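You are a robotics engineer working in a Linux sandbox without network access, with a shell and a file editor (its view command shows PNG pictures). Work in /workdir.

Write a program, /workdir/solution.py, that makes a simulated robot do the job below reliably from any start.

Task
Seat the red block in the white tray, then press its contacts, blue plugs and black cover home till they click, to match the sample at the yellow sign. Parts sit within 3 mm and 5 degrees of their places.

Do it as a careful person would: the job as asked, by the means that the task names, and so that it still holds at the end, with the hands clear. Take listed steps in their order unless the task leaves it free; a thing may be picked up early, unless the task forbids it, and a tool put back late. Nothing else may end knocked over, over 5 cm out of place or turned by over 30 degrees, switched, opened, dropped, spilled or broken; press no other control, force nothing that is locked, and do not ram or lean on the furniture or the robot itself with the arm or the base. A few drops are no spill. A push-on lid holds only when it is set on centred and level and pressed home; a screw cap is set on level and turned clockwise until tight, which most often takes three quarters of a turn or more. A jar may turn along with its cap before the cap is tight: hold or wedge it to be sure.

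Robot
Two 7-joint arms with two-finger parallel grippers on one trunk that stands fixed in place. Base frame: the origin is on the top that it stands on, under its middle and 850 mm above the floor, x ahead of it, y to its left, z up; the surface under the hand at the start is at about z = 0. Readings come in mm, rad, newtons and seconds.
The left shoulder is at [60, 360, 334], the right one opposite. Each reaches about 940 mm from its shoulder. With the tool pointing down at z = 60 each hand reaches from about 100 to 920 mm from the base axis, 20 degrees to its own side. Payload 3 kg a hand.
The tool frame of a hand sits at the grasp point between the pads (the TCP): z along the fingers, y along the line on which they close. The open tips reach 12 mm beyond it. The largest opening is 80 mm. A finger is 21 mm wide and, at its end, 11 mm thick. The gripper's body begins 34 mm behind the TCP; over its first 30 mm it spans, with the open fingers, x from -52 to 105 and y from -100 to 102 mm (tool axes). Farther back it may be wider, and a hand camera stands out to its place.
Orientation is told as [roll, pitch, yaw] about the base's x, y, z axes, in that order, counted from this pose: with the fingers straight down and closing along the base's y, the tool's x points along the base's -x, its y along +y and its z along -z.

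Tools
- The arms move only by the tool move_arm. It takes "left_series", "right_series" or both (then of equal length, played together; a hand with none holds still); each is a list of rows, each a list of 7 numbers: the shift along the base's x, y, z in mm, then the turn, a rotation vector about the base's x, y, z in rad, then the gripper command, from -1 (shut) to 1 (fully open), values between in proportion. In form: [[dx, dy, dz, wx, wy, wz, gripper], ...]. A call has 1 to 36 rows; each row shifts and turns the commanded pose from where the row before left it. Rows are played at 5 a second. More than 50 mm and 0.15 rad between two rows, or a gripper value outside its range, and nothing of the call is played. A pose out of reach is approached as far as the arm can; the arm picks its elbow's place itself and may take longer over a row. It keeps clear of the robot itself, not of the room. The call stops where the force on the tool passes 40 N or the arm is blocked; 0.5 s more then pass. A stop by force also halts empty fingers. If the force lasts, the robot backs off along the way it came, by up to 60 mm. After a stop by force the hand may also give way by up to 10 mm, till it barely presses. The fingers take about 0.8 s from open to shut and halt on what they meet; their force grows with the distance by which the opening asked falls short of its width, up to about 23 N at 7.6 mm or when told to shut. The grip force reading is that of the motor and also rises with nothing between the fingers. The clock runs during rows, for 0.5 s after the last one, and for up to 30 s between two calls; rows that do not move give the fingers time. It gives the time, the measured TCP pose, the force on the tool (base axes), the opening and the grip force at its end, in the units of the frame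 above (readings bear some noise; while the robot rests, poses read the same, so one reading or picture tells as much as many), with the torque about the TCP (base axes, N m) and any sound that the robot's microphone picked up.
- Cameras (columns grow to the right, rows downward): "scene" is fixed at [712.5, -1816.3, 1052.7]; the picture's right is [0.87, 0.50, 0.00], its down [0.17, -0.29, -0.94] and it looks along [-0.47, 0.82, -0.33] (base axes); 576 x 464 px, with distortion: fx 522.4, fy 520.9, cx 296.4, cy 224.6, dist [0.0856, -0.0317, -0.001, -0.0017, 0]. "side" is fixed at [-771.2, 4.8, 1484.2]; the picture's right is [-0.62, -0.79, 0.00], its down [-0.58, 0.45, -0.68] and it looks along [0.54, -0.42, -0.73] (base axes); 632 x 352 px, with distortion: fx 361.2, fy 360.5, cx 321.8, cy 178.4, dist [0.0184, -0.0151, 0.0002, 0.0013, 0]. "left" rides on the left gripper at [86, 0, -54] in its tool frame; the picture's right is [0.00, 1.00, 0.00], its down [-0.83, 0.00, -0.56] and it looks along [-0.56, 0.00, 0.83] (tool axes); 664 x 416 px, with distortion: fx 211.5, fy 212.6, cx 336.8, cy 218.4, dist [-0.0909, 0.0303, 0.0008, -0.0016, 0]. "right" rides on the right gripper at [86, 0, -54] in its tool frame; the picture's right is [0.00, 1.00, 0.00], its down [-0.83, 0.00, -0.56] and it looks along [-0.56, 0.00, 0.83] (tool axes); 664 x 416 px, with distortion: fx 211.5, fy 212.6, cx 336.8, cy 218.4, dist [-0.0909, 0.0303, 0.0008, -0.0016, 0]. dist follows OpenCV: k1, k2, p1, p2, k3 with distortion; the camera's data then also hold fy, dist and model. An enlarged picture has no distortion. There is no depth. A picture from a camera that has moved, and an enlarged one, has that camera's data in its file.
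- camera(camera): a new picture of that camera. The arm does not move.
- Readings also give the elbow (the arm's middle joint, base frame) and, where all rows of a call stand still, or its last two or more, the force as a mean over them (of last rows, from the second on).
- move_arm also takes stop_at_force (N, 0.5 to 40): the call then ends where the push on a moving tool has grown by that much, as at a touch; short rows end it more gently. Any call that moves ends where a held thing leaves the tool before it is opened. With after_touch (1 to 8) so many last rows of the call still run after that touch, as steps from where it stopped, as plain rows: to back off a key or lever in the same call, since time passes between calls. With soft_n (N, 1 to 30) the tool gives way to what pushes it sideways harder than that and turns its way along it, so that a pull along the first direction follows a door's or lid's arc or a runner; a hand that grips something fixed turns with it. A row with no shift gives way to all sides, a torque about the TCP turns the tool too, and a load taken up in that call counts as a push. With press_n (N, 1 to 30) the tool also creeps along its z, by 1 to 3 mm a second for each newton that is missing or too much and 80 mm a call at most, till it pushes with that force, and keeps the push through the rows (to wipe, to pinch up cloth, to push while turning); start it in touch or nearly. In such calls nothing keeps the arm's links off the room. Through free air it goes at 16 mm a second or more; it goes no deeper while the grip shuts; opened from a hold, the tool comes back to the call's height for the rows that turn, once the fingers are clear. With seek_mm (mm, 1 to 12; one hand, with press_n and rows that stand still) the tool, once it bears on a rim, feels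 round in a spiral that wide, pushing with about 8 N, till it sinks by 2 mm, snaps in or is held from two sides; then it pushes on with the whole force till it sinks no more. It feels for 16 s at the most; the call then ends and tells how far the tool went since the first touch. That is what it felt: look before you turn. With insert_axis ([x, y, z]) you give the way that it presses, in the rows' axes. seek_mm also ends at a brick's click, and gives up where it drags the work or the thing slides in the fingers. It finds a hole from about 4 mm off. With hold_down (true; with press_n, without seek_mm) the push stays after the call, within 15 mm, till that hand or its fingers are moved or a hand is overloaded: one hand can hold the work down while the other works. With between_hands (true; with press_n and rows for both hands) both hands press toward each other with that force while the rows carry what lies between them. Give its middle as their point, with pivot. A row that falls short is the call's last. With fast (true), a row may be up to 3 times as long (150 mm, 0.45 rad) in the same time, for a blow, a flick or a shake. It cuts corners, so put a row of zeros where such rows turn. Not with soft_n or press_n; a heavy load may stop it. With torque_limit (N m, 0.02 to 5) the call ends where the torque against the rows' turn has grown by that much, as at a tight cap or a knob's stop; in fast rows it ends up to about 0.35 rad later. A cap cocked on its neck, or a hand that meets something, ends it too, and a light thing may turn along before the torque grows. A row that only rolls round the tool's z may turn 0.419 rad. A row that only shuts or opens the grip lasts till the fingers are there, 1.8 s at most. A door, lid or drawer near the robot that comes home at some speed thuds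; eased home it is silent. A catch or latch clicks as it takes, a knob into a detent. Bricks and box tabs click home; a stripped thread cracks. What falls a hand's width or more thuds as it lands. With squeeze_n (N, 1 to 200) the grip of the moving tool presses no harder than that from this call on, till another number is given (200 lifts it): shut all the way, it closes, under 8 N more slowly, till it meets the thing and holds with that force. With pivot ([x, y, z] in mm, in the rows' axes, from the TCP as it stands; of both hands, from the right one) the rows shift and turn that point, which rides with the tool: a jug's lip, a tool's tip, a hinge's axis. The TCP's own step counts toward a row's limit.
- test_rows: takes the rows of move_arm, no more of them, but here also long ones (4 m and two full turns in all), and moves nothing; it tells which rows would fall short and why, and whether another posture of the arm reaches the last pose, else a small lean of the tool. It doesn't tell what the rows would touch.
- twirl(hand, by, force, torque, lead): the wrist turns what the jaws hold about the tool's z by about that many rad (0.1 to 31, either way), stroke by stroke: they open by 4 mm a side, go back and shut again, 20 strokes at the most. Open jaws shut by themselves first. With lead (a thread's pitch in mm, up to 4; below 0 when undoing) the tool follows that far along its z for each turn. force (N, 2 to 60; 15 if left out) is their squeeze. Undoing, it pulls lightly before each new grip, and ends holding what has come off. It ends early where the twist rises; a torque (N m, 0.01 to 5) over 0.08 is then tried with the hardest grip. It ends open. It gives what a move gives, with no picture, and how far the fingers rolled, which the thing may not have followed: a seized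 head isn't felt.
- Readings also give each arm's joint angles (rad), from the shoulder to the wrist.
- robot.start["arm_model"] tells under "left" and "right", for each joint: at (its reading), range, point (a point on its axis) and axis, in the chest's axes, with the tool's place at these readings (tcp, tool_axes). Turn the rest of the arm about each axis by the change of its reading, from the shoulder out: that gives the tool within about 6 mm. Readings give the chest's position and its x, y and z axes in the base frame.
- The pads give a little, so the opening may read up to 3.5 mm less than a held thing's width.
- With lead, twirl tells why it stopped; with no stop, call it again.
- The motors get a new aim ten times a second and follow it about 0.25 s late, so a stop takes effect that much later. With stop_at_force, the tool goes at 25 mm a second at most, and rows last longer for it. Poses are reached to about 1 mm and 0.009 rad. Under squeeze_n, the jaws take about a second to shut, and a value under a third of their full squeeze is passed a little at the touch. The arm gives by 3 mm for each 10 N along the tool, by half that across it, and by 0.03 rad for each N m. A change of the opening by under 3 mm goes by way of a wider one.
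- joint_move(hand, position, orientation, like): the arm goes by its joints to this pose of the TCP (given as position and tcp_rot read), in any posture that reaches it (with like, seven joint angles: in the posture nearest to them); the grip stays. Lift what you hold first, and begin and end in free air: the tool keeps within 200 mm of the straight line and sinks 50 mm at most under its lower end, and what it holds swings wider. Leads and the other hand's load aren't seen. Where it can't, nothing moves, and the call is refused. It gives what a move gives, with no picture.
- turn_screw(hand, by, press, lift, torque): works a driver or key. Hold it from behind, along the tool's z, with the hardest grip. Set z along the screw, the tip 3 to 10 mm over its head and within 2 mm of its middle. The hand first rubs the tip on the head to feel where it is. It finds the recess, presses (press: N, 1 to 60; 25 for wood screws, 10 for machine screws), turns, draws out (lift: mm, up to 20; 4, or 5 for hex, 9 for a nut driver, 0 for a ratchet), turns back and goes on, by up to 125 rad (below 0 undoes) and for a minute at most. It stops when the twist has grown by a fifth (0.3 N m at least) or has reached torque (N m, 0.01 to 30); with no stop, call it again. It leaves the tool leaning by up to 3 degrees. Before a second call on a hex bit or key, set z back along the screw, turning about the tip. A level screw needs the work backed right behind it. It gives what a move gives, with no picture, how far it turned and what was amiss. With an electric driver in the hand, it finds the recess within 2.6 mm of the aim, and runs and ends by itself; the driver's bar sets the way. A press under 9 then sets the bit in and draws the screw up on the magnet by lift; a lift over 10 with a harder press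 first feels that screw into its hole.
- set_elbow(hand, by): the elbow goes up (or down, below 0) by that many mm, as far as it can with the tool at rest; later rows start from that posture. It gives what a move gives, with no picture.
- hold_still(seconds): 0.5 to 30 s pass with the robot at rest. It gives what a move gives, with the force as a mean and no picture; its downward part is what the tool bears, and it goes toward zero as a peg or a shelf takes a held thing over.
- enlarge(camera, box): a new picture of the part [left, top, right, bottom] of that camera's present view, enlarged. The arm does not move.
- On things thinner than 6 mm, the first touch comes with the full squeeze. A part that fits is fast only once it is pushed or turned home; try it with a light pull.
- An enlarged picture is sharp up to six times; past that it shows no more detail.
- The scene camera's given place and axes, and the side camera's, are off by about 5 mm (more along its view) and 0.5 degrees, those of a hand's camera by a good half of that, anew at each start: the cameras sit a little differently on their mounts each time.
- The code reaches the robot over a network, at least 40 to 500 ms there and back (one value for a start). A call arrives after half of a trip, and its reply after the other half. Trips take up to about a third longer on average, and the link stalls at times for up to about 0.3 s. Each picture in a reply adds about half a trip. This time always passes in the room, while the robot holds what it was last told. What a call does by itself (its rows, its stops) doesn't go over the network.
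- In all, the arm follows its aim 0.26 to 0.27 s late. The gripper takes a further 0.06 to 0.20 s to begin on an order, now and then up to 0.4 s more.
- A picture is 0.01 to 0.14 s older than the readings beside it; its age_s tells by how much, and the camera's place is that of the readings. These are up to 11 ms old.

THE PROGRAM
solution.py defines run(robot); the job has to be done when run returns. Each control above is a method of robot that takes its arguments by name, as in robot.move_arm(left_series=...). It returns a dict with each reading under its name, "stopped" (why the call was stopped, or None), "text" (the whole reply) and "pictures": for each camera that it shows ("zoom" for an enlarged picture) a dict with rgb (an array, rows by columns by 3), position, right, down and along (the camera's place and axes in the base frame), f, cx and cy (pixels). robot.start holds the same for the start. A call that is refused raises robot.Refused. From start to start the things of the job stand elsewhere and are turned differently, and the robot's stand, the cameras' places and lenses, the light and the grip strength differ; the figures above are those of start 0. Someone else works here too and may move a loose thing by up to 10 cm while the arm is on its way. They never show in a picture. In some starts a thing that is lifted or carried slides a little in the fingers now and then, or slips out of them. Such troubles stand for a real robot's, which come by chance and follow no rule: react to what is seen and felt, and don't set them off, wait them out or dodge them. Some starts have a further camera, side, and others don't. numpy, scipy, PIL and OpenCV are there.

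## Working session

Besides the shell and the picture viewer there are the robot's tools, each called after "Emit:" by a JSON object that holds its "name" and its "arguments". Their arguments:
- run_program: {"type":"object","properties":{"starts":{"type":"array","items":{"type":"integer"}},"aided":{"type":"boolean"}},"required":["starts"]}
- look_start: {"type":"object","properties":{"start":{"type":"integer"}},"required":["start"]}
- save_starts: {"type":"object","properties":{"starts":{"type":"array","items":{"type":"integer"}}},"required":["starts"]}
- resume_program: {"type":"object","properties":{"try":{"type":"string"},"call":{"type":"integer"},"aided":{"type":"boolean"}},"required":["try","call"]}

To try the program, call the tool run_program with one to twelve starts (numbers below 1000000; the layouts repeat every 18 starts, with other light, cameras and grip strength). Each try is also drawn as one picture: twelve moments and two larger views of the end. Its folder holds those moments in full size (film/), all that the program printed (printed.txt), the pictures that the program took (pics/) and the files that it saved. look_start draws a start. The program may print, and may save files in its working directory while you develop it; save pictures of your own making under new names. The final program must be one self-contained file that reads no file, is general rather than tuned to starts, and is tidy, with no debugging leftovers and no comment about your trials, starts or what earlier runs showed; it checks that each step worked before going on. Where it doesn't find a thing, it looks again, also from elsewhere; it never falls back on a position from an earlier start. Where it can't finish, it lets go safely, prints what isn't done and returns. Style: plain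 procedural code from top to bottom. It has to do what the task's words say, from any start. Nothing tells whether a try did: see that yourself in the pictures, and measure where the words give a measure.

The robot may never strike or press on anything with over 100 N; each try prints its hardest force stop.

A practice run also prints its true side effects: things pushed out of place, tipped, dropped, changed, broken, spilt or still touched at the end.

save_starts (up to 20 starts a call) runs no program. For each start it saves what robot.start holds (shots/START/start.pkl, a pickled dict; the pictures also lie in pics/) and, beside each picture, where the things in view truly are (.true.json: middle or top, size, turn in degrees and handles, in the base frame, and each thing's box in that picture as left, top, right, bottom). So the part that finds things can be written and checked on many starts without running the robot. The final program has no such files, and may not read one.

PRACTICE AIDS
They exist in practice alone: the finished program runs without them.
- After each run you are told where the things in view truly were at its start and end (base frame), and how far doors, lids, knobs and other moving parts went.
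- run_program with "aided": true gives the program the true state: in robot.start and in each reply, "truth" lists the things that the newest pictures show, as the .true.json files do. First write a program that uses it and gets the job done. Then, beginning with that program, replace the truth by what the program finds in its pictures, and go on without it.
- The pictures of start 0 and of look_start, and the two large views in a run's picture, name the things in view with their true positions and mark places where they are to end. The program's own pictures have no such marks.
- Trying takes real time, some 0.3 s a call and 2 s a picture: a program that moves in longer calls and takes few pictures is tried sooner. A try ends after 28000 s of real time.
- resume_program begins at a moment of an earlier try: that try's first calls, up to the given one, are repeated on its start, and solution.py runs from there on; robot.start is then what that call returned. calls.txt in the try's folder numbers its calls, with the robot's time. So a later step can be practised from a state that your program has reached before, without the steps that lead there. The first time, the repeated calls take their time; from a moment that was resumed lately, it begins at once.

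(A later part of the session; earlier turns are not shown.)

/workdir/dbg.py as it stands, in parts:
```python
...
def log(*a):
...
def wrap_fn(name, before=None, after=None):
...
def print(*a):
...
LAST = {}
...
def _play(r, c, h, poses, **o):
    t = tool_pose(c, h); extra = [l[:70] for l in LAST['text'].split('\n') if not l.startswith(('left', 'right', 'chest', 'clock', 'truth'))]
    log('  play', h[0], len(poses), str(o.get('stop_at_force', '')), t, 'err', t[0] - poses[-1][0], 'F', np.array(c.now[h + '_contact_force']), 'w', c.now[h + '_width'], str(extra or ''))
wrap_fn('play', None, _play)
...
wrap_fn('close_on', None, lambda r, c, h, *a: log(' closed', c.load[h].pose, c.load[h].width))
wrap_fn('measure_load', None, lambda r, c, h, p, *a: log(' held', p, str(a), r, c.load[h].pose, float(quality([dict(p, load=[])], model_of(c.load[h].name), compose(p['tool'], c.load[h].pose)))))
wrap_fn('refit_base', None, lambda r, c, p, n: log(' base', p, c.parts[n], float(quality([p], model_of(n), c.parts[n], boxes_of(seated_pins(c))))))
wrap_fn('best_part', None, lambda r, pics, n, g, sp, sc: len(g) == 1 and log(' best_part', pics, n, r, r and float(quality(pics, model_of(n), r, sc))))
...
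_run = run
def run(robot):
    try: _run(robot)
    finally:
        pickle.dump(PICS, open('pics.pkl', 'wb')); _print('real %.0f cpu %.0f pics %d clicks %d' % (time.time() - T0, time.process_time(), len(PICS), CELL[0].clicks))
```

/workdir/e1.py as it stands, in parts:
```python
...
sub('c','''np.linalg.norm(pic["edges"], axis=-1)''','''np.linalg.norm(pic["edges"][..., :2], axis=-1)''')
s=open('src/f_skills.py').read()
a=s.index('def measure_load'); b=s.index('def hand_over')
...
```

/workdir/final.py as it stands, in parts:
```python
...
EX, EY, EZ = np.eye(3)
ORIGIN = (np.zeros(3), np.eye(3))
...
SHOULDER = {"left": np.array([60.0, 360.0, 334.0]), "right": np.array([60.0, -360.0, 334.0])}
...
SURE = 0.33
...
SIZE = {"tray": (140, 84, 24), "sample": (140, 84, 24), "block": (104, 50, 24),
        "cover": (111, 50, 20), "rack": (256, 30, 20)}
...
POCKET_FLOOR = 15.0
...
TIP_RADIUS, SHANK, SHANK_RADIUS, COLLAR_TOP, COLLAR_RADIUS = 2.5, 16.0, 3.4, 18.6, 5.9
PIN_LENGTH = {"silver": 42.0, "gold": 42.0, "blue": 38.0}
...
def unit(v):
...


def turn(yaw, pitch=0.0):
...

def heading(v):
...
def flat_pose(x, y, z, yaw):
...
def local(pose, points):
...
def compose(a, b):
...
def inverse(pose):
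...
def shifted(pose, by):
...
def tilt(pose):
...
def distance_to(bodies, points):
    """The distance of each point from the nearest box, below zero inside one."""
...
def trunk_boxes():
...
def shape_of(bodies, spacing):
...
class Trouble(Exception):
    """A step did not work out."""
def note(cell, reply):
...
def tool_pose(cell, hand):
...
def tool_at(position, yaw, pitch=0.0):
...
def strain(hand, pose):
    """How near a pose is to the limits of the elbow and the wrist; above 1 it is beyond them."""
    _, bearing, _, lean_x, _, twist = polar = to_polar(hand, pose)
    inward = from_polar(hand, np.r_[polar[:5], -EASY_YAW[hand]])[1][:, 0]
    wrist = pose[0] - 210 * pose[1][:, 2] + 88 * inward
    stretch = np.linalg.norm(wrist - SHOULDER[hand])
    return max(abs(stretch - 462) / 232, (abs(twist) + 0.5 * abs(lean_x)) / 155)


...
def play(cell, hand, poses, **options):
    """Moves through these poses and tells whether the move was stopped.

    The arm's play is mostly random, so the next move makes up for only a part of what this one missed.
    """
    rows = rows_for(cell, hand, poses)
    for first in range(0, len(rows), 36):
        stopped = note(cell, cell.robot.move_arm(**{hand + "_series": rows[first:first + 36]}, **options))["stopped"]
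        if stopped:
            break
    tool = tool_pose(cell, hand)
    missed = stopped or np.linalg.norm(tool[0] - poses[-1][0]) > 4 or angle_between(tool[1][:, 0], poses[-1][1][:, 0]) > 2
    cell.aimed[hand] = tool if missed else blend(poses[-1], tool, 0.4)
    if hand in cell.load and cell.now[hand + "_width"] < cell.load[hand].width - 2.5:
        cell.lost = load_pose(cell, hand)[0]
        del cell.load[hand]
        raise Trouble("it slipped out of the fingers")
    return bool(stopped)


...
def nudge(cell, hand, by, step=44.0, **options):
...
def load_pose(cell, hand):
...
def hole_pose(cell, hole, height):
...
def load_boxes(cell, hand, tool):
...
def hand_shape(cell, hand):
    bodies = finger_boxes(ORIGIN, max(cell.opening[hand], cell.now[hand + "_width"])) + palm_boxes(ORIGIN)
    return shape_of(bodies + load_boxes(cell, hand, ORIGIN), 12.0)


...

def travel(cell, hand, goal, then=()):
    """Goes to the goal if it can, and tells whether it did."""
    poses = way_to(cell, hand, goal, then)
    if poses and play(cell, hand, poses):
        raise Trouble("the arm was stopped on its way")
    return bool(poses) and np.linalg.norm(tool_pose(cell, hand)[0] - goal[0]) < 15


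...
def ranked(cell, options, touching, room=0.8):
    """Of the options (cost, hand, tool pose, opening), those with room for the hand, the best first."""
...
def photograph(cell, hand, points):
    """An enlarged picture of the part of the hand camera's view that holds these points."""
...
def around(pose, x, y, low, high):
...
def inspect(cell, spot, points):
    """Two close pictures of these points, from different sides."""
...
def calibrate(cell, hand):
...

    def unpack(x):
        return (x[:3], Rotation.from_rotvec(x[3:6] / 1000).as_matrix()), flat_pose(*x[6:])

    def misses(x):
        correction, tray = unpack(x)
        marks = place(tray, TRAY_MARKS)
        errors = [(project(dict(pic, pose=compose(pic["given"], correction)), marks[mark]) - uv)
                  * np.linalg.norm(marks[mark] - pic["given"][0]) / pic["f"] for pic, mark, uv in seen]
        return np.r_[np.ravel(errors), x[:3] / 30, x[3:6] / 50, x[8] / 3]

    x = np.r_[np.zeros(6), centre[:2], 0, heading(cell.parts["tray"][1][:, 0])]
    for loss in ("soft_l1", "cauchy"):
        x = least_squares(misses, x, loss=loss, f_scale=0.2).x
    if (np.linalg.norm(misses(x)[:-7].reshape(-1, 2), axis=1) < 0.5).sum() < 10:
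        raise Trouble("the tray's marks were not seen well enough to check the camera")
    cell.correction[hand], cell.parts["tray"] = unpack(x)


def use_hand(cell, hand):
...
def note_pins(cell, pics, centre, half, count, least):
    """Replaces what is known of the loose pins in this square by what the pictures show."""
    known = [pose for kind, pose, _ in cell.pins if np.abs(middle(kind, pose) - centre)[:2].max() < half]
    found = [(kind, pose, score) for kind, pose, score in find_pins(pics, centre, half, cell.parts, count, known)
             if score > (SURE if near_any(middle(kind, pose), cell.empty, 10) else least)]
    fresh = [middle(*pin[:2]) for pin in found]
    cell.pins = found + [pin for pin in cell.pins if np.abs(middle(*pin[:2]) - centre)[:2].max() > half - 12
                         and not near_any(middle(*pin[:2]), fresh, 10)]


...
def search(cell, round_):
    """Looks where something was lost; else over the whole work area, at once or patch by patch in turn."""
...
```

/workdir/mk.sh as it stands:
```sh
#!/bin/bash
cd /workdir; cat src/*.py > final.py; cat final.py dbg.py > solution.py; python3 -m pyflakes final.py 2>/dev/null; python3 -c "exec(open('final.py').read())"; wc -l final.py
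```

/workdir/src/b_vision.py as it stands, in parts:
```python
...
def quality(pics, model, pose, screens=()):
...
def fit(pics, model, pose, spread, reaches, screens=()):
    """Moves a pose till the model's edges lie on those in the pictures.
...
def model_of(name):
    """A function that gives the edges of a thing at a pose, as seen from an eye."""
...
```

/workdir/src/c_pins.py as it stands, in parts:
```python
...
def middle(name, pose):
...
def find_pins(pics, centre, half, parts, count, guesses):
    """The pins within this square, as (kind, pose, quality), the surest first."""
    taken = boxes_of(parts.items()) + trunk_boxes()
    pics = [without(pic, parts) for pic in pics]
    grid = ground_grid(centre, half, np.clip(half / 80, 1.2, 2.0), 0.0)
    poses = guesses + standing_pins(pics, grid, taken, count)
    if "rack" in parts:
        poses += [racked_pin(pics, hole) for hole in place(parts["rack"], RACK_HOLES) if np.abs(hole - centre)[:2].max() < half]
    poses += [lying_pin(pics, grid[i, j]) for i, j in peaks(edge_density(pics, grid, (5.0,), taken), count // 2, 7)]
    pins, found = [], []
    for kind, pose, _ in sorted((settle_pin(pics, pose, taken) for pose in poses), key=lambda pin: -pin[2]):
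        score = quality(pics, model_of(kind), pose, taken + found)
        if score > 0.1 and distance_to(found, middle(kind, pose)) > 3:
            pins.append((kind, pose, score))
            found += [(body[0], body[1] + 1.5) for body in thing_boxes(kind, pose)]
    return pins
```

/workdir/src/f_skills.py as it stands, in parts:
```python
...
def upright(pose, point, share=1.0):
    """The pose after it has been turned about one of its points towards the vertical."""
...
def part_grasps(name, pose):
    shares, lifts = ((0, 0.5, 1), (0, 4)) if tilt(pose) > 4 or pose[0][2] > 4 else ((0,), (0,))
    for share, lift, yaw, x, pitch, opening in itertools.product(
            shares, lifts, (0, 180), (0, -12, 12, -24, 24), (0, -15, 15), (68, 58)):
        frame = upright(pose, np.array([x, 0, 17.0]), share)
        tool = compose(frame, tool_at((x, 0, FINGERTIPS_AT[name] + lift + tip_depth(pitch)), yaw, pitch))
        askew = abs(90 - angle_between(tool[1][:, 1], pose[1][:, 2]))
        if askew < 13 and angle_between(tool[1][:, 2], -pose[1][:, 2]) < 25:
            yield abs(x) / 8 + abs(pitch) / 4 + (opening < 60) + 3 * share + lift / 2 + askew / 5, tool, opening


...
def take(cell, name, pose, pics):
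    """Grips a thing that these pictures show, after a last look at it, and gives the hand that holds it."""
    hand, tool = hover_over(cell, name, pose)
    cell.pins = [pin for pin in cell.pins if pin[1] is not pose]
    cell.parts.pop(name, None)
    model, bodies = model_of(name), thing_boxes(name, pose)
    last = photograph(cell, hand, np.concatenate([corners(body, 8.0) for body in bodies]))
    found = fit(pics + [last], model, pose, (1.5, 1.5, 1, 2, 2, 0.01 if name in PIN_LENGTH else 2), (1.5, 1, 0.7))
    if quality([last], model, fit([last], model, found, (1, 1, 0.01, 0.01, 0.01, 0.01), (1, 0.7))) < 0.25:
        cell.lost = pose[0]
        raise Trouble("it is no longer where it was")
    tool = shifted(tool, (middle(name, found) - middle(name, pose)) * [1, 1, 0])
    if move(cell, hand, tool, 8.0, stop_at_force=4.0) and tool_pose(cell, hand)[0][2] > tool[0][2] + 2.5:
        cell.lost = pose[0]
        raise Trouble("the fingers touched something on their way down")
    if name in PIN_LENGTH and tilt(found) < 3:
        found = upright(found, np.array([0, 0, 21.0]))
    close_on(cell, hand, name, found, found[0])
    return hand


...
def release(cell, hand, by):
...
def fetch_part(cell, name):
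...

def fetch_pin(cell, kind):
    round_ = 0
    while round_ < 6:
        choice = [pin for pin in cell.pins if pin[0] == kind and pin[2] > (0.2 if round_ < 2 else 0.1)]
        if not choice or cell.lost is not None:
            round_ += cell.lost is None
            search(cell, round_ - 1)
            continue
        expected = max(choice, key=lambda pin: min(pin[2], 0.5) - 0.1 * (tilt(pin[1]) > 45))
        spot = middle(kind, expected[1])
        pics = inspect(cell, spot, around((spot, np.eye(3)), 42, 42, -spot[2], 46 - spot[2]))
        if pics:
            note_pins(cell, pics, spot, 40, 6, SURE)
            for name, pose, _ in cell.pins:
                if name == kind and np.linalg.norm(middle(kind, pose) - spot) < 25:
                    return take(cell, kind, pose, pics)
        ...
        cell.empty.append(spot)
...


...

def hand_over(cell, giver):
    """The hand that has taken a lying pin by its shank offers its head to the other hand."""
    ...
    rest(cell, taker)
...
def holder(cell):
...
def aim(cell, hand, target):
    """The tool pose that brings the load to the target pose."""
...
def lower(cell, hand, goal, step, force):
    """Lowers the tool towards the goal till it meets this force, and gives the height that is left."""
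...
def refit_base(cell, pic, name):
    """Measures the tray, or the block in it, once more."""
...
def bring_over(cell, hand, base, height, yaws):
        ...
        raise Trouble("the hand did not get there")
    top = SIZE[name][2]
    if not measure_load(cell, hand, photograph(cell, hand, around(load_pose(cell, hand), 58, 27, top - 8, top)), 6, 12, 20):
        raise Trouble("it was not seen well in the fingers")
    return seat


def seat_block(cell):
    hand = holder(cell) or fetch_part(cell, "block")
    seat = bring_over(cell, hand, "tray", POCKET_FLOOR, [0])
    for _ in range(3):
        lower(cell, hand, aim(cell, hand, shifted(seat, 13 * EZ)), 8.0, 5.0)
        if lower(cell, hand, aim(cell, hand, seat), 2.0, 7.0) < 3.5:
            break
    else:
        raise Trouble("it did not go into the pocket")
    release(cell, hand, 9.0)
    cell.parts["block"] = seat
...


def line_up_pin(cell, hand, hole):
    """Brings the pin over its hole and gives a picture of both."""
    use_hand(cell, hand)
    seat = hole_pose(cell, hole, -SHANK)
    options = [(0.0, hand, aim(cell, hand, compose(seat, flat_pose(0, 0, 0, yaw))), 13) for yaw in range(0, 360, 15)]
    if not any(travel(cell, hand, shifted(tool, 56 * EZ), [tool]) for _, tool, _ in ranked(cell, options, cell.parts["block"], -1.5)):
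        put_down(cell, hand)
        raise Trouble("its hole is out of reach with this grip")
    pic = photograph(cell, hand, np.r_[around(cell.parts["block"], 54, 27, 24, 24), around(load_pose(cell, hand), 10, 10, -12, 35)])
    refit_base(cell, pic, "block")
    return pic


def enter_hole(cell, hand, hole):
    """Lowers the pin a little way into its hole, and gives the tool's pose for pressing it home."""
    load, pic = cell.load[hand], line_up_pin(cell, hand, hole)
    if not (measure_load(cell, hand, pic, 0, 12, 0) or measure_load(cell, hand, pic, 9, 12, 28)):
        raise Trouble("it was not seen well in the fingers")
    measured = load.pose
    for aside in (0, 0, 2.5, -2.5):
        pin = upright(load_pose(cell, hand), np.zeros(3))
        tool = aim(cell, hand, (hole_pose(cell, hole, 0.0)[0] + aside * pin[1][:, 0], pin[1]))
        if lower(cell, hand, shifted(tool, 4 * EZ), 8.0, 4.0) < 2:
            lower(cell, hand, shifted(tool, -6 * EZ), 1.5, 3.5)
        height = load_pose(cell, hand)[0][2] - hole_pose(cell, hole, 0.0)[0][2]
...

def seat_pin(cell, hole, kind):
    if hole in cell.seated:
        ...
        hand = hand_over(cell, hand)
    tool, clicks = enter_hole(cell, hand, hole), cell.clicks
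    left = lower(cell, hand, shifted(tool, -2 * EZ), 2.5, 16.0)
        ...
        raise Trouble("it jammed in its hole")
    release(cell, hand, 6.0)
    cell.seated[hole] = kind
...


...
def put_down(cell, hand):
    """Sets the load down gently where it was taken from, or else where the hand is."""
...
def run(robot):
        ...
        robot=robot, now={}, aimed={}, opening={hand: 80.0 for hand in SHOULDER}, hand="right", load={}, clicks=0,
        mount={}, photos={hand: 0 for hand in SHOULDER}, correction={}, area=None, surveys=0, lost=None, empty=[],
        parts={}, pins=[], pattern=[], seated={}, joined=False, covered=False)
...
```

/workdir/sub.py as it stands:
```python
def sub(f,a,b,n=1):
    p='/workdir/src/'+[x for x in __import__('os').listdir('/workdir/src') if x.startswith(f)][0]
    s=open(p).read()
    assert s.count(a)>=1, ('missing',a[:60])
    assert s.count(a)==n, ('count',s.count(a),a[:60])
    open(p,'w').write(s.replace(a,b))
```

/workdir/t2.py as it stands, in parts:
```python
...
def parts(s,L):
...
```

```bash
cd /workdir; cat > e2.py <<'EOF'
from sub import sub
s=open('src/f_skills.py').read()
def cut(s,a,b,new):
    i=s.index(a); j=s.index(b,i+1); return s[:i]+new+s[j:]
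s=cut(s,'def fetch_pin','def hand_over','''def appeal(cell, pin, kind):
    """How worthwhile it is to go and look at this possible pin."""
    tries = sum(np.linalg.norm(middle(*pin[:2]) - spot) < 10 for spot in cell.tried)
    return min(pin[2], 0.5) - 0.05 * (tilt(pin[1]) > 45) - 0.12 * tries - 0.32 * (pin[0] != kind)


def fetch_pin(cell, kind):
    round_ = 0
    while round_ < 6:
        choice = [pin for pin in cell.pins if appeal(cell, pin, kind) > (0.2 if round_ < 2 else 0.12)]
        if not choice or cell.lost is not None:
            round_ += cell.lost is None
            search(cell, round_ - 1)
            continue
        expected = max(choice, key=lambda pin: appeal(cell, pin, kind))
        spot = middle(*expected[:2])
        cell.tried.append(spot)
        pics = inspect(cell, spot, around((spot, np.eye(3)), 42, 42, -spot[2], 46 - spot[2]))
        if pics:
            note_pins(cell, pics, spot, 40, 6, SURE if round_ < 2 else 0.26)
            for name, pose, _ in cell.pins:
                if name == kind and np.linalg.norm(middle(kind, pose) - spot) < 25:
                    return take(cell, kind, pose, pics)
    raise Trouble("no more of them were found")


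def measure_load(cell, hand):
    """Measures how the block or the cover has slid and turned between the pads, if its top is in good view."""
    load = cell.load[hand]
    model, top = model_of(load.name), SIZE[load.name][2]
    pic = dict(photograph(cell, hand, around(load_pose(cell, hand), 58, 27, top - 12, top)), load=[])
    held, grip, best = compose(pic["tool"], load.pose), inverse(load.pose)[0], 0.5
    for x, z, angle in sorted(itertools.product((0, -4, 4), (0, -3, -6, -9, -12, 3), range(-18, 19, 6)), key=np.linalg.norm):
        pose = compose(held, (grip - turn(0, angle) @ grip + [x, 0, z], turn(0, angle)))
        pose = fit([pic], model, pose, (2, 0.7, 3, 1, 4, 1), (2, 1.5, 1, 0.6, 0.4))
        score = quality([pic], model, pose) * (local(pose, pic["pose"][0])[2] > top + 30)
        if score > best:
            best, load.pose = score, compose(inverse(pic["tool"]), pose)
        if best > 0.65:
            break


''')
s=cut(s,'    top = SIZE[name][2]\n    if not measure_load','    return seat','    measure_load(cell, hand)\n')
s=cut(s,'def seat_block','    release(cell, hand, 9.0)','''def feel_in(cell, hand, width, force):
    """Feels round for the opening with the load bearing on its rim, and pushes the load in."""
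    play(cell, hand, [cell.aimed[hand]] * 2, press_n=force, seek_mm=width, insert_axis=[0.0, 0.0, -1.0])


def height_over(cell, hand, pose):
    return load_pose(cell, hand)[0][2] - pose[0][2]


def seat_block(cell):
    hand = holder(cell) or fetch_part(cell, "block")
    seat = bring_over(cell, hand, "tray", POCKET_FLOOR, [0])
    lower(cell, hand, aim(cell, hand, shifted(seat, 13 * EZ)), 8.0, 5.0)
    if lower(cell, hand, aim(cell, hand, seat), 2.0, 7.0) > 3.5:
        feel_in(cell, hand, 3.0, 10.0)
    if height_over(cell, hand, seat) > 3.5:
        raise Trouble("it did not go into the pocket")
''')
s=cut(s,'def line_up_pin','def seat_pin','''def line_up_pin(cell, hand, hole):
    """Brings the pin over its hole, measures the block, and gives the tool's pose with the pin seated."""
    use_hand(cell, hand)
    seat = hole_pose(cell, hole, -SHANK)
    options = [(0.0, hand, aim(cell, hand, compose(seat, flat_pose(0, 0, 0, yaw))), 13) for yaw in range(0, 360, 15)]
    if not any(travel(cell, hand, shifted(tool, 56 * EZ), [tool]) for _, tool, _ in ranked(cell, options, cell.parts["block"], -1.5)):
        put_down(cell, hand)
        raise Trouble("its hole is out of reach with this grip")
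    refit_base(cell, photograph(cell, hand, around(cell.parts["block"], 56, 29, 24, 24)), "block")
    return aim(cell, hand, (hole_pose(cell, hole, -SHANK)[0], upright(load_pose(cell, hand), np.zeros(3))[1]))


def press(cell, hand, top, opening, force):
    """Presses down with the fingertips at this pose, and gives the height at which they came to rest above it."""
    cell.opening[hand] = opening
    for tool in sorted((compose(top, tool_at(12 * EZ, yaw)) for yaw in (0, 180)), key=lambda pose: strain(hand, pose)):
        if travel(cell, hand, shifted(tool, 25 * EZ), [tool]):
            height = lower(cell, hand, tool, 3.0, force)
            nudge(cell, hand, 35 * EZ)
            return height
    raise Trouble("it is out of reach for pressing")


''')
s=cut(s,'    tool, clicks = enter_hole','    release(cell, hand, 6.0)','''    tool, clicks = line_up_pin(cell, hand, hole), cell.clicks
    lower(cell, hand, shifted(tool, 22 * EZ), 8.0, 4.0)
    left = lower(cell, hand, shifted(tool, 9 * EZ), 2.0, 7.0) + 9
    if cell.clicks == clicks and left > SHANK - 3:
        feel_in(cell, hand, 5.0, 12.0)
        tool = cell.aimed[hand][0] * [1, 1, 0] + tool[0] * EZ, tool[1]
        left = cell.aimed[hand][0][2] - tool[0][2]
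    if cell.clicks == clicks and left < SHANK - 3:
        left = lower(cell, hand, shifted(tool, -2 * EZ), 2.5, 16.0)
    if cell.clicks == clicks and left > 10:
        nudge(cell, hand, 40 * EZ)
        cell.misses += 1
        if cell.misses % 2 == 0:
            put_down(cell, hand)
        raise Trouble("it did not go into its hole")
''')
open('src/f_skills.py','w').write(s)
sub('f','''    if name in PIN_LENGTH and tilt(found) < 3:''','''    if name in PIN_LENGTH and tilt(found) < 3:''')
sub('f','''(0, 180), (0, -12, 12, -24, 24), (0, -15, 15), (68, 58)):''','''(0, 180), (0, -12, 12, -24, 24, -33, 33, -42, 42), (0, -15, 15, 28), (68, 58)):''')
sub('f','''-pose[1][:, 2]) < 25:
            yield abs(x) / 8 + abs(pitch) / 4 +''','''-pose[1][:, 2]) < 30:
            yield abs(x) / 8 + max(pitch / 3, -pitch / 5) +''')
sub('f','''lost=None, empty=[],''','''lost=None, tried=[], misses=0,''')
sub('f','''        for _ in range(3):
            lower(cell, hand, aim(cell, hand, shifted(seat, 27 * EZ)), 8.0, 5.0)
            if lower(cell, hand, aim(cell, hand, shifted(seat, 10 * EZ)), 2.0, 4.0) < 5:
                break
        else:
            raise''','''        lower(cell, hand, aim(cell, hand, shifted(seat, 40 * EZ)), 8.0, 5.0)
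        if lower(cell, hand, aim(cell, hand, shifted(seat, 10 * EZ)), 2.5, 4.0) > 8:
            nudge(cell, hand, 30 * EZ)
            raise''')
sub('e','cell.empty, 10','cell.tried, 10')
sub('e','''    def unpack(x):
        return (x[:3], Rotation.from_rotvec(x[3:6] / 1000).as_matrix()), flat_pose(*x[6:])''','''    def unpack(x):
        return (x[:3], Rotation.from_rotvec(x[3:6] / 1000).as_matrix()), flat_pose(*x[6:8], 0, x[8])''')
sub('e','x[3:6] / 50, x[8] / 3]','x[3:6] / 50]')
sub('e','centre[:2], 0, heading(cell.parts["tray"][1][:, 0])]','centre[:2], heading(cell.parts["tray"][1][:, 0])]')
sub('e','misses(x)[:-7]','misses(x)[:-6]')
sub('d','abs(stretch - 462) / 232','abs(stretch - 450) / 245')
sub('d','''    missed = stopped or np''','''    missed = stopped or "press_n" in options or np''')
sub('d','''def travel(cell''','''def raise_elbow(cell, hand):
    """Brings the elbow back up when it has swung out to one side."""
    side = unit(np.cross(EZ, tool_pose(cell, hand)[0] - SHOULDER[hand]))
    if abs((cell.now[hand + "_elbow"] - SHOULDER[hand]) @ side) > 150:
        note(cell, cell.robot.set_elbow(hand=hand, by=150))


def travel(cell''')
sub('d','''        raise Trouble("the arm was stopped on its way")
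''','''        raise Trouble("the arm was stopped on its way")
    raise_elbow(cell, hand)
''')
sub('d','''    return shape_of(bodies + load_boxes(cell, hand, ORIGIN), 12.0)''','''    load = load_boxes(cell, hand, ORIGIN)
    return shape_of(bodies + load + [(shifted(pose, 8 * EZ), half) for pose, half in load], 12.0)''')
sub('c','''        if score > 0.1 and distance_to(found, middle(kind, pose)) > 3:''','''        spot = middle(kind, pose)
        if score > 0.1 and distance_to(found, spot) > 3 and distance_to(trunk_boxes(), spot) > 45 and spot[0] > 60:''')
d=open('dbg.py').read()
d=d.replace("""wrap_fn('measure_load', None, lambda r, c, h, p, *a: log(' held', p, str(a), r, c.load[h].pose, float(quality([dict(p, load=[])], model_of(c.load[h].name), compose(p['tool'], c.load[h].pose)))))""",
"""wrap_fn('measure_load', None, lambda r, c, h: log(' held', c.load[h].pose))
wrap_fn('feel_in', None, lambda r, c, h, *a: log(' feel', str([l[:200] for l in LAST['text'].split('\\n') if not l.startswith(('left', 'right', 'chest', 'clock', 'truth'))])))
def _elb(c, h):
    side = unit(np.cross(EZ, tool_pose(c, h)[0] - SHOULDER[h])); return float((c.now[h + '_elbow'] - SHOULDER[h]) @ side)
wrap_fn('raise_elbow', lambda c, h: abs(_elb(c, h)) > 150 and log(' elbow', _elb(c, h), np.array(c.now[h + '_elbow'])), lambda r, c, h: 'elbow' in LAST['text'][:60] and log(' elbow after', _elb(c, h), LAST['text'][:100]))
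INJECT = 0
if INJECT:
    _lup = line_up_pin
    def line_up_pin(c, h, hole):
        t = _lup(c, h, hole); off = [(4, 0), (0, 4), (-3, 3), (0, 0), (5, 0), (2, 0), (0, -3), (0, 0)][hole]
        log(' inject', str(off)); return shifted(t, t[1] @ [*off, 0])
    _bo = bring_over
    def bring_over(c, h, *a):
        s = _bo(c, h, *a); p = c.load[h].pose; c.load[h].pose = (p[0] + [2.0, 0, 0], p[1]); return s""")
d=d.replace("""'w', c.now[h + '_width'], str(extra or ''))""","""'w', c.now[h + '_width'], 'e%.0f' % _elb(c, h), np.array(c.now[h + '_elbow']).round(), str(extra or ''))""")
open('dbg.py','w').write(d)
EOF
python3 e2.py && ./mk.sh && sed -n '/^def seat_pin/,/^def press_pin/p' src/f_skills.py
```

```text
1425 final.py
def seat_pin(cell, hole, kind):
    if hole in cell.seated:
        return press_pin(cell, cell.hand, hole)
    hand = holder(cell) or fetch_pin(cell, kind)
    if cell.load[hand].pose[1][2, 2] > -0.5:
        hand = hand_over(cell, hand)
    tool, clicks = line_up_pin(cell, hand, hole), cell.clicks
    lower(cell, hand, shifted(tool, 22 * EZ), 8.0, 4.0)
    left = lower(cell, hand, shifted(tool, 9 * EZ), 2.0, 7.0) + 9
    if cell.clicks == clicks and left > SHANK - 3:
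        feel_in(cell, hand, 5.0, 12.0)
        tool = cell.aimed[hand][0] * [1, 1, 0] + tool[0] * EZ, tool[1]
        left = cell.aimed[hand][0][2] - tool[0][2]
    if cell.clicks == clicks and left < SHANK - 3:
        left = lower(cell, hand, shifted(tool, -2 * EZ), 2.5, 16.0)
    if cell.clicks == clicks and left > 10:
        nudge(cell, hand, 40 * EZ)
        cell.misses += 1
        if cell.misses % 2 == 0:
            put_down(cell, hand)
        raise Trouble("it did not go into its hole")
    release(cell, hand, 6.0)
    cell.seated[hole] = kind
    nudge(cell, hand, 40 * EZ)
    if cell.clicks == clicks:
        press_pin(cell, hand, hole)


def press_pin(cell, hand, hole):
```

```bash
cd /workdir; python3 - <<'EOF'
d=open('dbg.py').read()
a=d.index('INJECT = 0'); b=d.index("wrap_fn('refit_base'")
print(d[a:b])
d=d[:a]+'''INJECT = []
_lup = line_up_pin
def line_up_pin(c, h, hole):
    t = _lup(c, h, hole); off = [(4, 0), (0, 4), (-3, 3), (0, 0), (5, 0), (2, 0), (0, -3), (0, 0)][hole]
    if not INJECT: return t
    log(' inject', str(off)); return shifted(t, t[1] @ [*off, 0])
_bo = bring_over
def bring_over(c, h, *a):
    s = _bo(c, h, *a); p = c.load[h].pose; c.load[h].pose = (p[0] + [2.0 * bool(INJECT), 0, 0], p[1]); return s
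'''+d[b:]
d=d.replace("    try: _run(robot)","    if abs(robot.start['right_position'][0] - 589.5) < 0.4: INJECT.append(1)\n    try: _run(robot)")
open('dbg.py','w').write(d)
EOF
./mk.sh
```

```text
INJECT = 0
if INJECT:
    _lup = line_up_pin
    def line_up_pin(c, h, hole):
        t = _lup(c, h, hole); off = [(4, 0), (0, 4), (-3, 3), (0, 0), (5, 0), (2, 0), (0, -3), (0, 0)][hole]
        log(' inject', str(off)); return shifted(t, t[1] @ [*off, 0])
    _bo = bring_over
    def bring_over(c, h, *a):
        s = _bo(c, h, *a); p = c.load[h].pose; c.load[h].pose = (p[0] + [2.0, 0, 0], p[1]); return s

1425 final.py
```

Emit:
{"name": "run_program", "arguments": {"starts": [0,1,2,3,4,12,13,15], "aided": true}}

```text
start 0: the program ran to its end; ended at 988 s after 525 calls; force stops 3, the hardest at 40 N; side effects: none; picture: runs/015_start0/film.png
truly, at the start (base frame, mm): white tray middle [415.0, 71.0, 12.0], turned -27.0 degrees; red block middle [563.0, -60.0, 12.0], turned -141.0 degrees; silver contact middle [505.0, -178.0, 21.0], turned 174.0 degrees; gold contact middle [323.0, -94.0, 21.0], turned 111.0 degrees; silver contact middle [414.0, -81.0, 25.0], turned 135.0 degrees; silver contact middle [478.0, -161.0, 21.0], turned 143.0 degrees; silver contact middle [401.0, -129.0, 21.0], turned 100.0 degrees; black cover middle [306.0, 226.0, 10.0], turned -55.0 degrees; hopper lid middle [539.0, -470.0, 140.0], turned to -0.0 degrees (shut 0.0, open 112.0); backlight button middle [653.0, -455.0, 34.0], slid to -0.0 (shut 0.0, open 4.0); straight pin middle [451.0, -572.0, 110.0], turned 21.0 degrees; straight pin middle [439.0, -568.0, 110.0], turned 63.0 degrees; straight pin middle [430.0, -572.0, 110.0], turned 72.0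 degrees; straight pin middle [423.0, -571.0, 110.0], turned 73.0 degrees; straight pin middle [434.0, -581.0, 110.0], turned -177.0 degrees; straight pin middle [434.0, -584.0, 110.0], turned -180.0 degrees
truly, at the end (base frame, mm): white tray middle [415.0, 71.0, 12.0], turned -27.0 degrees; red block middle [415.0, 71.0, 27.0], turned -27.0 degrees; silver contact middle [420.0, 54.0, 44.0], turned -173.0 degrees; gold contact middle [398.0, 65.0, 44.0], turned 133.0 degrees; silver contact middle [410.0, 88.0, 44.0], turned 63.0 degrees; blue plug middle [254.0, 2.0, 19.0], turned -114.0 degrees; blue plug middle [207.0, 88.0, 19.0], turned 80.0 degrees; silver contact middle [376.0, 76.0, 44.0], turned 164.0 degrees; silver contact middle [432.0, 76.0, 44.0], turned 89.0 degrees; gold contact middle [254.0, 98.0, 21.0], turned -19.0 degrees; black cover middle [306.0, 226.0, 10.0], turned -55.0 degrees; hopper lid middle [539.0, -470.0, 140.0], turned to -0.0 degrees (shut 0.0, open 112.0); backlight button middle [653.0, -455.0, 34.0], slid to -0.0 (shut 0.0, open 4.0)
truly, parts that move: hopper lid turns from 0 (shut) to 112 (open) degrees: -0 at the start, -0 to -0 on the way, -0 at the end; backlight button slides from 0 (shut) to 4 (open) mm: -0 at the start, -0 to -0 on the way, -0 at the end
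268 gold pin 8: the fingers touched something on their way down
297 gold pin 8: the arm was stopped on its way
307 gold pin 8: the arm was stopped on its way
410 gold pin 8: the arm was stopped on its way
709 gold pin 8: no more of them were found
981 gold pin 8: no more of them were found
988 Not done: gold pin 8, blue pin 4, blue pin 5, cover
real 2000 cpu 571 pics 152 clicks 5

start 1: the program ran to its end; ended at 534 s after 346 calls; force stops 0; side effects: none; picture: runs/015_start1/film.png
truly, at the start (base frame, mm): white tray middle [491.0, -1.0, 12.0], turned 114.0 degrees; red block middle [571.0, -137.0, 12.0], turned -131.0 degrees; silver contact middle [436.0, -154.0, 21.0], turned -136.0 degrees; gold contact middle [388.0, 56.0, 21.0], turned -79.0 degrees; silver contact middle [283.0, -126.0, 21.0], turned 35.0 degrees; blue plug middle [264.0, 0.0, 19.0], turned -1.0 degrees; silver contact middle [379.0, -122.0, 21.0], turned 56.0 degrees; silver contact middle [310.0, -26.0, 21.0], turned 38.0 degrees; gold contact middle [331.0, 66.0, 21.0], turned -34.0 degrees; black cover middle [332.0, 140.0, 10.0], turned -135.0 degrees; hopper lid middle [539.0, -470.0, 140.0], turned to -0.0 degrees (shut 0.0, open 112.0); backlight button middle [653.0, -455.0, 34.0], slid to -0.0 (shut 0.0, open 4.0); contact rack middle [357.0, -25.0, 10.0], turned 135.0 degrees
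truly, at the end (base frame, mm): white tray middle [491.0, -1.0, 12.0], turned 114.0 degrees; red block middle [491.0, -1.0, 27.0], turned 114.0 degrees; silver contact middle [474.0, 5.0, 44.0], turned -112.0 degrees; gold contact middle [464.0, 28.0, 44.0], turned -54.0 degrees; silver contact middle [518.0, -30.0, 44.0], turned 35.0 degrees; blue plug middle [486.0, 38.0, 42.0], turned -22.0 degrees; blue plug middle [495.0, -40.0, 42.0], turned -46.0 degrees; silver contact middle [485.0, -18.0, 44.0], turned -77.0 degrees; silver contact middle [497.0, 15.0, 44.0], turned 104.0 degrees; gold contact middle [507.0, -7.0, 44.0], turned -55.0 degrees; black cover middle [491.0, -1.0, 40.0], turned -65.0 degrees; hopper lid middle [539.0, -470.0, 140.0], turned to -0.0 degrees (shut 0.0, open 112.0)
truly, parts that move: hopper lid turns from 0 (shut) to 112 (open) degrees: -0 at the start, -0 to -0 on the way, -0 at the end; backlight button slides from 0 (shut) to 4 (open) mm: -0 at the start, -0 to -0 on the way, -0 at the end
248 silver pin 7: there is no room to take it
272 silver pin 7: there is no room to take it
461 cover: it does not sit flat on the block
484 cover: it does not sit flat on the block
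507 cover: it does not sit flat on the block
534 Done.
real 1219 cpu 159 pics 75 clicks 9

start 2: the program ran to its end; ended at 1324 s after 576 calls; force stops 4, the hardest at 76 N; side effects: none; picture: runs/015_start2/film.png
truly, at the start (base frame, mm): white tray middle [450.0, 45.0, 12.0], turned -54.0 degrees; red block middle [592.0, -177.0, 12.0], turned -95.0 degrees; silver contact middle [528.0, -90.0, 21.0], turned -160.0 degrees; gold contact middle [356.0, -89.0, 21.0], turned 135.0 degrees; silver contact middle [364.0, 23.0, 21.0], turned 28.0 degrees; blue plug middle [211.0, -24.0, 19.0], turned -158.0 degrees; blue plug middle [183.0, 77.0, 19.0], turned -86.0 degrees; silver contact middle [447.0, -168.0, 21.0], turned -50.0 degrees; silver contact middle [407.0, -145.0, 21.0], turned -12.0 degrees; gold contact middle [277.0, -85.0, 21.0], turned 133.0 degrees; black cover middle [336.0, 127.0, 10.0], turned -133.0 degrees; hopper lid middle [539.0, -470.0, 140.0], turned to -0.0 degrees (shut 0.0, open 112.0); backlight button middle [653.0, -455.0, 34.0], slid to -0.0 (shut 0.0, open 4.0); contact rack middle [357.0, -25.0, 10.0], turned 135.0 degrees
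truly, at the end (base frame, mm): white tray middle [450.0, 45.0, 12.0], turned -54.0 degrees; red block middle [450.0, 45.0, 27.0], turned -54.0 degrees; silver contact middle [418.0, 68.0, 44.0], turned -132.0 degrees; gold contact middle [482.0, 22.0, 44.0], turned 126.0 degrees; silver contact middle [468.0, 42.0, 44.0], turned 66.0 degrees; blue plug middle [462.0, 7.0, 42.0], turned -168.0 degrees; blue plug middle [183.0, 77.0, 19.0], turned -86.0 degrees; silver contact middle [453.0, 62.0, 44.0], turned -120.0 degrees; silver contact middle [448.0, 28.0, 44.0], turned -22.0 degrees; gold contact middle [433.0, 48.0, 44.0], turned 124.0 degrees; black cover middle [336.0, 127.0, 10.0], turned -133.0 degrees; hopper lid middle [539.0, -470.0, 140.0], turned to -0.0 degrees (shut 0.0, open 112.0); backlight button middle [653.0, -455.0, 34.0], slid to -0.0 (shut 0.0, open 4.0)
truly, parts that move: hopper lid turns from 0 (shut) to 112 (open) degrees: -0 at the start, -0 to -0 on the way, -0 at the end; backlight button slides from 0 (shut) to 4 (open) mm: -0 at the start, -0 to -0 on the way, -0 at the end
442 blue pin 5: the arm was stopped on its way
459 blue pin 5: the arm was stopped on its way
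476 blue pin 5: the arm was stopped on its way
577 blue pin 5: the arm was stopped on its way
938 blue pin 5: no more of them were found
1306 blue pin 5: no more of them were found
1323 Not done: blue pin 5, cover
real 2310 cpu 597 pics 164 clicks 7

start 3: the program ran to its end; ended at 655 s after 349 calls; force stops 1, the hardest at 40 N; side effects: none; picture: runs/015_start3/film.png
truly, at the start (base frame, mm): white tray middle [448.0, 63.0, 12.0], turned 141.0 degrees; red block middle [569.0, -93.0, 12.0], turned 81.0 degrees; silver contact middle [371.0, -142.0, 21.0], turned 174.0 degrees; gold contact middle [504.0, -35.0, 21.0], turned -54.0 degrees; silver contact middle [454.0, -44.0, 21.0], turned -135.0 degrees; blue plug middle [290.0, 56.0, 19.0], turned -87.0 degrees; blue plug middle [333.0, 198.0, 19.0], turned 163.0 degrees; silver contact middle [407.0, -162.0, 21.0], turned 88.0 degrees; silver contact middle [222.0, -30.0, 21.0], turned -116.0 degrees; gold contact middle [373.0, -80.0, 24.0], turned -155.0 degrees; black cover middle [348.0, 129.0, 10.0], turned -135.0 degrees; hopper lid middle [539.0, -470.0, 140.0], turned to -0.0 degrees (shut 0.0, open 112.0); backlight button middle [653.0, -455.0, 34.0], slid to -0.0 (shut 0.0, open 4.0); contact rack middle [397.0, -72.0, 10.0], turned 138.0 degrees
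truly, at the end (base frame, mm): white tray middle [448.0, 63.0, 12.0], turned 142.0 degrees; red block middle [448.0, 64.0, 27.0], turned 141.0 degrees; silver contact middle [446.0, 81.0, 44.0], turned -177.0 degrees; gold contact middle [466.0, 66.0, 44.0], turned -44.0 degrees; silver contact middle [450.0, 46.0, 44.0], turned 141.0 degrees; blue plug middle [427.0, 97.0, 42.0], turned -141.0 degrees; blue plug middle [470.0, 30.0, 42.0], turned 124.0 degrees; silver contact middle [485.0, 50.0, 44.0], turned 94.0 degrees; silver contact middle [430.0, 62.0, 44.0], turned -79.0 degrees; gold contact middle [411.0, 77.0, 44.0], turned -149.0 degrees; black cover middle [448.0, 64.0, 40.0], turned -39.0 degrees; hopper lid middle [539.0, -470.0, 140.0], turned to -0.0 degrees (shut 0.0, open 112.0)
truly, parts that move: hopper lid turns from 0 (shut) to 112 (open) degrees: -0 at the start, -0 to -0 on the way, -0 at the end; backlight button slides from 0 (shut) to 4 (open) mm: -0 at the start, -0 to -0 on the way, -0 at the end
408 cover: the fingers touched something on their way down
450 cover: the fingers touched something on their way down
492 cover: the fingers touched something on their way down
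532 cover: the fingers touched something on their way down
568 cover: the fingers touched something on their way down
648 cover: it does not sit flat on the block
655 Not done: cover
real 1409 cpu 227 pics 87 clicks 9

start 4: the program ran to its end; ended at 346 s after 178 calls; force stops 0; side effects: none; picture: runs/015_start4/film.png
truly, at the start (base frame, mm): white tray middle [350.0, -232.0, 12.0], turned 167.0 degrees; red block middle [346.0, -447.0, 12.0], turned 77.0 degrees; silver contact middle [250.0, -343.0, 21.0], turned -62.0 degrees; gold contact middle [149.0, -70.0, 21.0], turned 9.0 degrees; silver contact middle [394.0, -351.0, 21.0], turned -26.0 degrees; blue plug middle [194.0, -92.0, 19.0], turned 66.0 degrees; blue plug middle [170.0, -12.0, 19.0], turned -164.0 degrees; silver contact middle [176.0, -261.0, 21.0], turned 126.0 degrees; silver contact middle [183.0, -163.0, 6.0], turned -94.0 degrees; gold contact middle [267.0, -115.0, 21.0], turned 86.0 degrees; black cover middle [362.0, -63.0, 10.0], turned 27.0 degrees; backlight button middle [140.0, -683.0, 34.0], slid to -0.0 (shut 0.0, open 4.0)
truly, at the end (base frame, mm): white tray middle [350.0, -232.0, 12.0], turned 167.0 degrees; red block middle [350.0, -448.0, 12.0], turned 77.0 degrees; silver contact middle [250.0, -343.0, 21.0], turned -62.0 degrees; gold contact middle [149.0, -70.0, 21.0], turned 9.0 degrees; silver contact middle [394.0, -351.0, 21.0], turned -26.0 degrees; blue plug middle [194.0, -92.0, 19.0], turned 66.0 degrees; blue plug middle [170.0, -12.0, 19.0], turned -164.0 degrees; silver contact middle [176.0, -261.0, 21.0], turned 126.0 degrees; silver contact middle [183.0, -163.0, 6.0], turned -94.0 degrees; gold contact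 middle [267.0, -115.0, 21.0], turned 86.0 degrees; black cover middle [362.0, -63.0, 10.0], turned 27.0 degrees; hand press lever middle [444.0, 865.0, 278.0], turned to -0.0 degrees (shut 0.0, open 72.0); hopper lid middle [49.0, -613.0, 140.0], turned to -0.0 degrees (shut 0.0, open 112.0); backlight button middle [140.0, -683.0, 34.0], slid to -0.0 (shut 0.0, open 4.0)
truly, parts that move: backlight button slides from 0 (shut) to 4 (open) mm: -0 at the start, -0 to -0 on the way, -0 at the end; hand press lever turns from 0 (shut) to 72 (open) degrees: -0 at the start, -0 to -0 on the way, -0 at the end; hopper lid turns from 0 (shut) to 112 (open) degrees: -0 at the start, -0 to -0 on the way, -0 at the end
124 block: its seat is out of reach with this grip
169 block: its seat is out of reach with this grip
212 block: its seat is out of reach with this grip
254 block: its seat is out of reach with this grip
301 block: its seat is out of reach with this grip
341 block: its seat is out of reach with this grip
346 Not done: block, silver pin 1, gold pin 2, silver pin 3, silver pin 6, silver pin 7, gold pin 8, blue pin 4, blue pin 5, cover
real 852 cpu 164 pics 46 clicks 0

start 12: the program ran to its end; ended at 564 s after 318 calls; force stops 0; side effects: none; picture: runs/015_start12/film.png
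truly, at the start (base frame, mm): white tray middle [467.0, 36.0, 12.0], turned 139.0 degrees; red block middle [542.0, -104.0, 12.0], turned -125.0 degrees; silver contact middle [383.0, -191.0, 21.0], turned 150.0 degrees; silver contact middle [437.0, -36.0, 21.0], turned 76.0 degrees; silver contact middle [463.0, -64.0, 21.0], turned -175.0 degrees; silver contact middle [346.0, -102.0, 21.0], turned -75.0 degrees; black cover middle [337.0, 160.0, 10.0], turned -166.0 degrees; hopper lid middle [539.0, -470.0, 140.0], turned to -0.0 degrees (shut 0.0, open 112.0); backlight button middle [653.0, -455.0, 34.0], slid to -0.0 (shut 0.0, open 4.0); contact rack middle [357.0, -25.0, 10.0], turned 135.0 degrees; bent pin middle [419.0, -556.0, 110.0], turned 45.0 degrees; straight pin middle [451.0, -572.0, 110.0], turned 21.0 degrees; straight pin middle [439.0, -568.0, 110.0], turned 63.0 degrees; straight pin middle [430.0, -572.0, 110.0], turned 72.0 degrees; straight pin middle [415.0, -567.0, 110.0], turned 100.0 degrees; straight pin middle [423.0, -571.0, 110.0], turned 73.0 degrees
truly, at the end (base frame, mm): white tray middle [467.0, 36.0, 12.0], turned 139.0 degrees; red block middle [467.0, 37.0, 27.0], turned 139.0 degrees; silver contact middle [503.0, 22.0, 44.0], turned 169.0 degrees; gold contact middle [430.0, 52.0, 44.0], turned 46.0 degrees; silver contact middle [468.0, 19.0, 44.0], turned 36.0 degrees; blue plug middle [487.0, 3.0, 42.0], turned -68.0 degrees; blue plug middle [447.0, 71.0, 42.0], turned -50.0 degrees; silver contact middle [466.0, 54.0, 44.0], turned -133.0 degrees; silver contact middle [449.0, 35.0, 44.0], turned -71.0 degrees; gold contact middle [485.0, 38.0, 44.0], turned -148.0 degrees; black cover middle [467.0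, 37.0, 40.0], turned 139.0 degrees; hopper lid middle [539.0, -470.0, 140.0], turned to -0.0 degrees (shut 0.0, open 112.0)
truly, parts that move: hopper lid turns from 0 (shut) to 112 (open) degrees: -0 at the start, -0 to -0 on the way, -0 at the end; backlight button slides from 0 (shut) to 4 (open) mm: -0 at the start, -0 to -0 on the way, -0 at the end
98 block: it is no longer where it was
438 blue pin 5: the fingers did not close on it
564 Done.
real 1246 cpu 174 pics 73 clicks 9

start 13: the program ran to its end; ended at 675 s after 406 calls; force stops 0; side effects: none; picture: runs/015_start13/film.png
truly, at the start (base frame, mm): white tray middle [451.0, 45.0, 12.0], turned -38.0 degrees; red block middle [569.0, -141.0, 12.0], turned 70.0 degrees; silver contact middle [519.0, -75.0, 21.0], turned -153.0 degrees; gold contact middle [329.0, -53.0, 21.0], turned 175.0 degrees; silver contact middle [409.0, -48.0, 25.0], turned -152.0 degrees; blue plug middle [220.0, 20.0, 19.0], turned 12.0 degrees; blue plug middle [284.0, 210.0, 19.0], turned 123.0 degrees; silver contact middle [396.0, -10.0, 21.0], turned 116.0 degrees; silver contact middle [369.0, -65.0, 25.0], turned -27.0 degrees; gold contact middle [401.0, -133.0, 21.0], turned -14.0 degrees; black cover middle [356.0, 139.0, 10.0], turned -127.0 degrees; hopper lid middle [539.0, -470.0, 140.0], turned to -0.0 degrees (shut 0.0, open 112.0); backlight button middle [653.0, -455.0, 34.0], slid to -0.0 (shut 0.0, open 4.0); contact rack middle [357.0, -25.0, 10.0], turned 135.0 degrees; straight pin middle [451.0, -572.0, 110.0], turned 21.0 degrees
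truly, at the end (base frame, mm): white tray middle [451.0, 45.0, 12.0], turned -38.0 degrees; red block middle [451.0, 45.0, 27.0], turned -38.0 degrees; silver contact middle [414.0, 58.0, 44.0], turned -132.0 degrees; gold contact middle [434.0, 43.0, 44.0], turned -93.0 degrees; silver contact middle [469.0, 47.0, 44.0], turned -146.0 degrees; blue plug middle [473.0, 12.0, 42.0], turned 48.0 degrees; blue plug middle [430.0, 78.0, 42.0], turned 172.0 degrees; silver contact middle [453.0, 27.0, 44.0], turned -165.0 degrees; silver contact middle [449.0, 62.0, 44.0], turned -19.0 degrees; gold contact middle [489.0, 31.0, 44.0], turned 7.0 degrees; black cover middle [451.0, 45.0, 40.0], turned -38.0 degrees; hopper lid middle [539.0, -470.0, 140.0], turned to -0.0 degrees (shut 0.0, open 112.0)
truly, parts that move: hopper lid turns from 0 (shut) to 112 (open) degrees: -0 at the start, -0 to -0 on the way, -0 at the end; backlight button slides from 0 (shut) to 4 (open) mm: -0 at the start, -0 to -0 on the way, -0 at the end
249 silver pin 6: it is no longer where it was
318 silver pin 7: there is no room to take it
549 cover: it does not sit flat on the block
573 cover: it does not sit flat on the block
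597 cover: it does not sit flat on the block
620 cover: it does not sit flat on the block
644 cover: it does not sit flat on the block
670 cover: it does not sit flat on the block
675 Not done: cover
real 1417 cpu 178 pics 85 clicks 9

start 15: the program ran to its end; ended at 1186 s after 617 calls; force stops 1, the hardest at 50 N; side effects: none; picture: runs/015_start15/film.png
truly, at the start (base frame, mm): white tray middle [456.0, 52.0, 12.0], turned 140.0 degrees; red block middle [578.0, -87.0, 12.0], turned -147.0 degrees; silver contact middle [461.0, -178.0, 21.0], turned -90.0 degrees; gold contact middle [289.0, -31.0, 6.0], turned 125.0 degrees; silver contact middle [545.0, -36.0, 21.0], turned 41.0 degrees; blue plug middle [319.0, -58.0, 19.0], turned -55.0 degrees; blue plug middle [225.0, 68.0, 19.0], turned 147.0 degrees; silver contact middle [391.0, -59.0, 25.0], turned 135.0 degrees; silver contact middle [322.0, 98.0, 21.0], turned -61.0 degrees; gold contact middle [483.0, -68.0, 21.0], turned -89.0 degrees; black cover middle [345.0, 172.0, 10.0], turned -59.0 degrees; contact rack middle [357.0, -25.0, 10.0], turned 135.0 degrees; hopper lid middle [539.0, -470.0, 140.0], turned to -0.0 degrees (shut 0.0, open 112.0); backlight button middle [653.0, -455.0, 34.0], slid to -0.0 (shut 0.0, open 4.0)
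truly, at the end (base frame, mm): white tray middle [456.0, 52.0, 12.0], turned 140.0 degrees; red block middle [455.0, 52.0, 27.0], turned 140.0 degrees; silver contact middle [438.0, 51.0, 44.0], turned -40.0 degrees; gold contact middle [419.0, 67.0, 44.0], turned 84.0 degrees; silver contact middle [492.0, 38.0, 44.0], turned 61.0 degrees; blue plug middle [435.0, 86.0, 42.0], turned -80.0 degrees; blue plug middle [225.0, 68.0, 19.0], turned 147.0 degrees; silver contact middle [454.0, 70.0, 44.0], turned 140.0 degrees; silver contact middle [457.0, 35.0, 44.0], turned -145.0 degrees; gold contact middle [473.0, 54.0, 44.0], turned 6.0 degrees; black cover middle [345.0, 172.0, 10.0], turned -59.0 degrees; hopper lid middle [539.0, -470.0, 140.0], turned to -0.0 degrees (shut 0.0, open 112.0)
truly, parts that move: hopper lid turns from 0 (shut) to 112 (open) degrees: -0 at the start, -0 to -0 on the way, -0 at the end; backlight button slides from 0 (shut) to 4 (open) mm: -0 at the start, -0 to -0 on the way, -0 at the end
390 blue pin 5: the fingers touched something on their way down
419 blue pin 5: the fingers touched something on their way down
451 blue pin 5: the fingers touched something on their way down
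556 blue pin 5: the arm was stopped on its way
863 blue pin 5: no more of them were found
1175 blue pin 5: no more of them were found
1186 Not done: blue pin 5, cover
real 2233 cpu 605 pics 178 clicks 7
```

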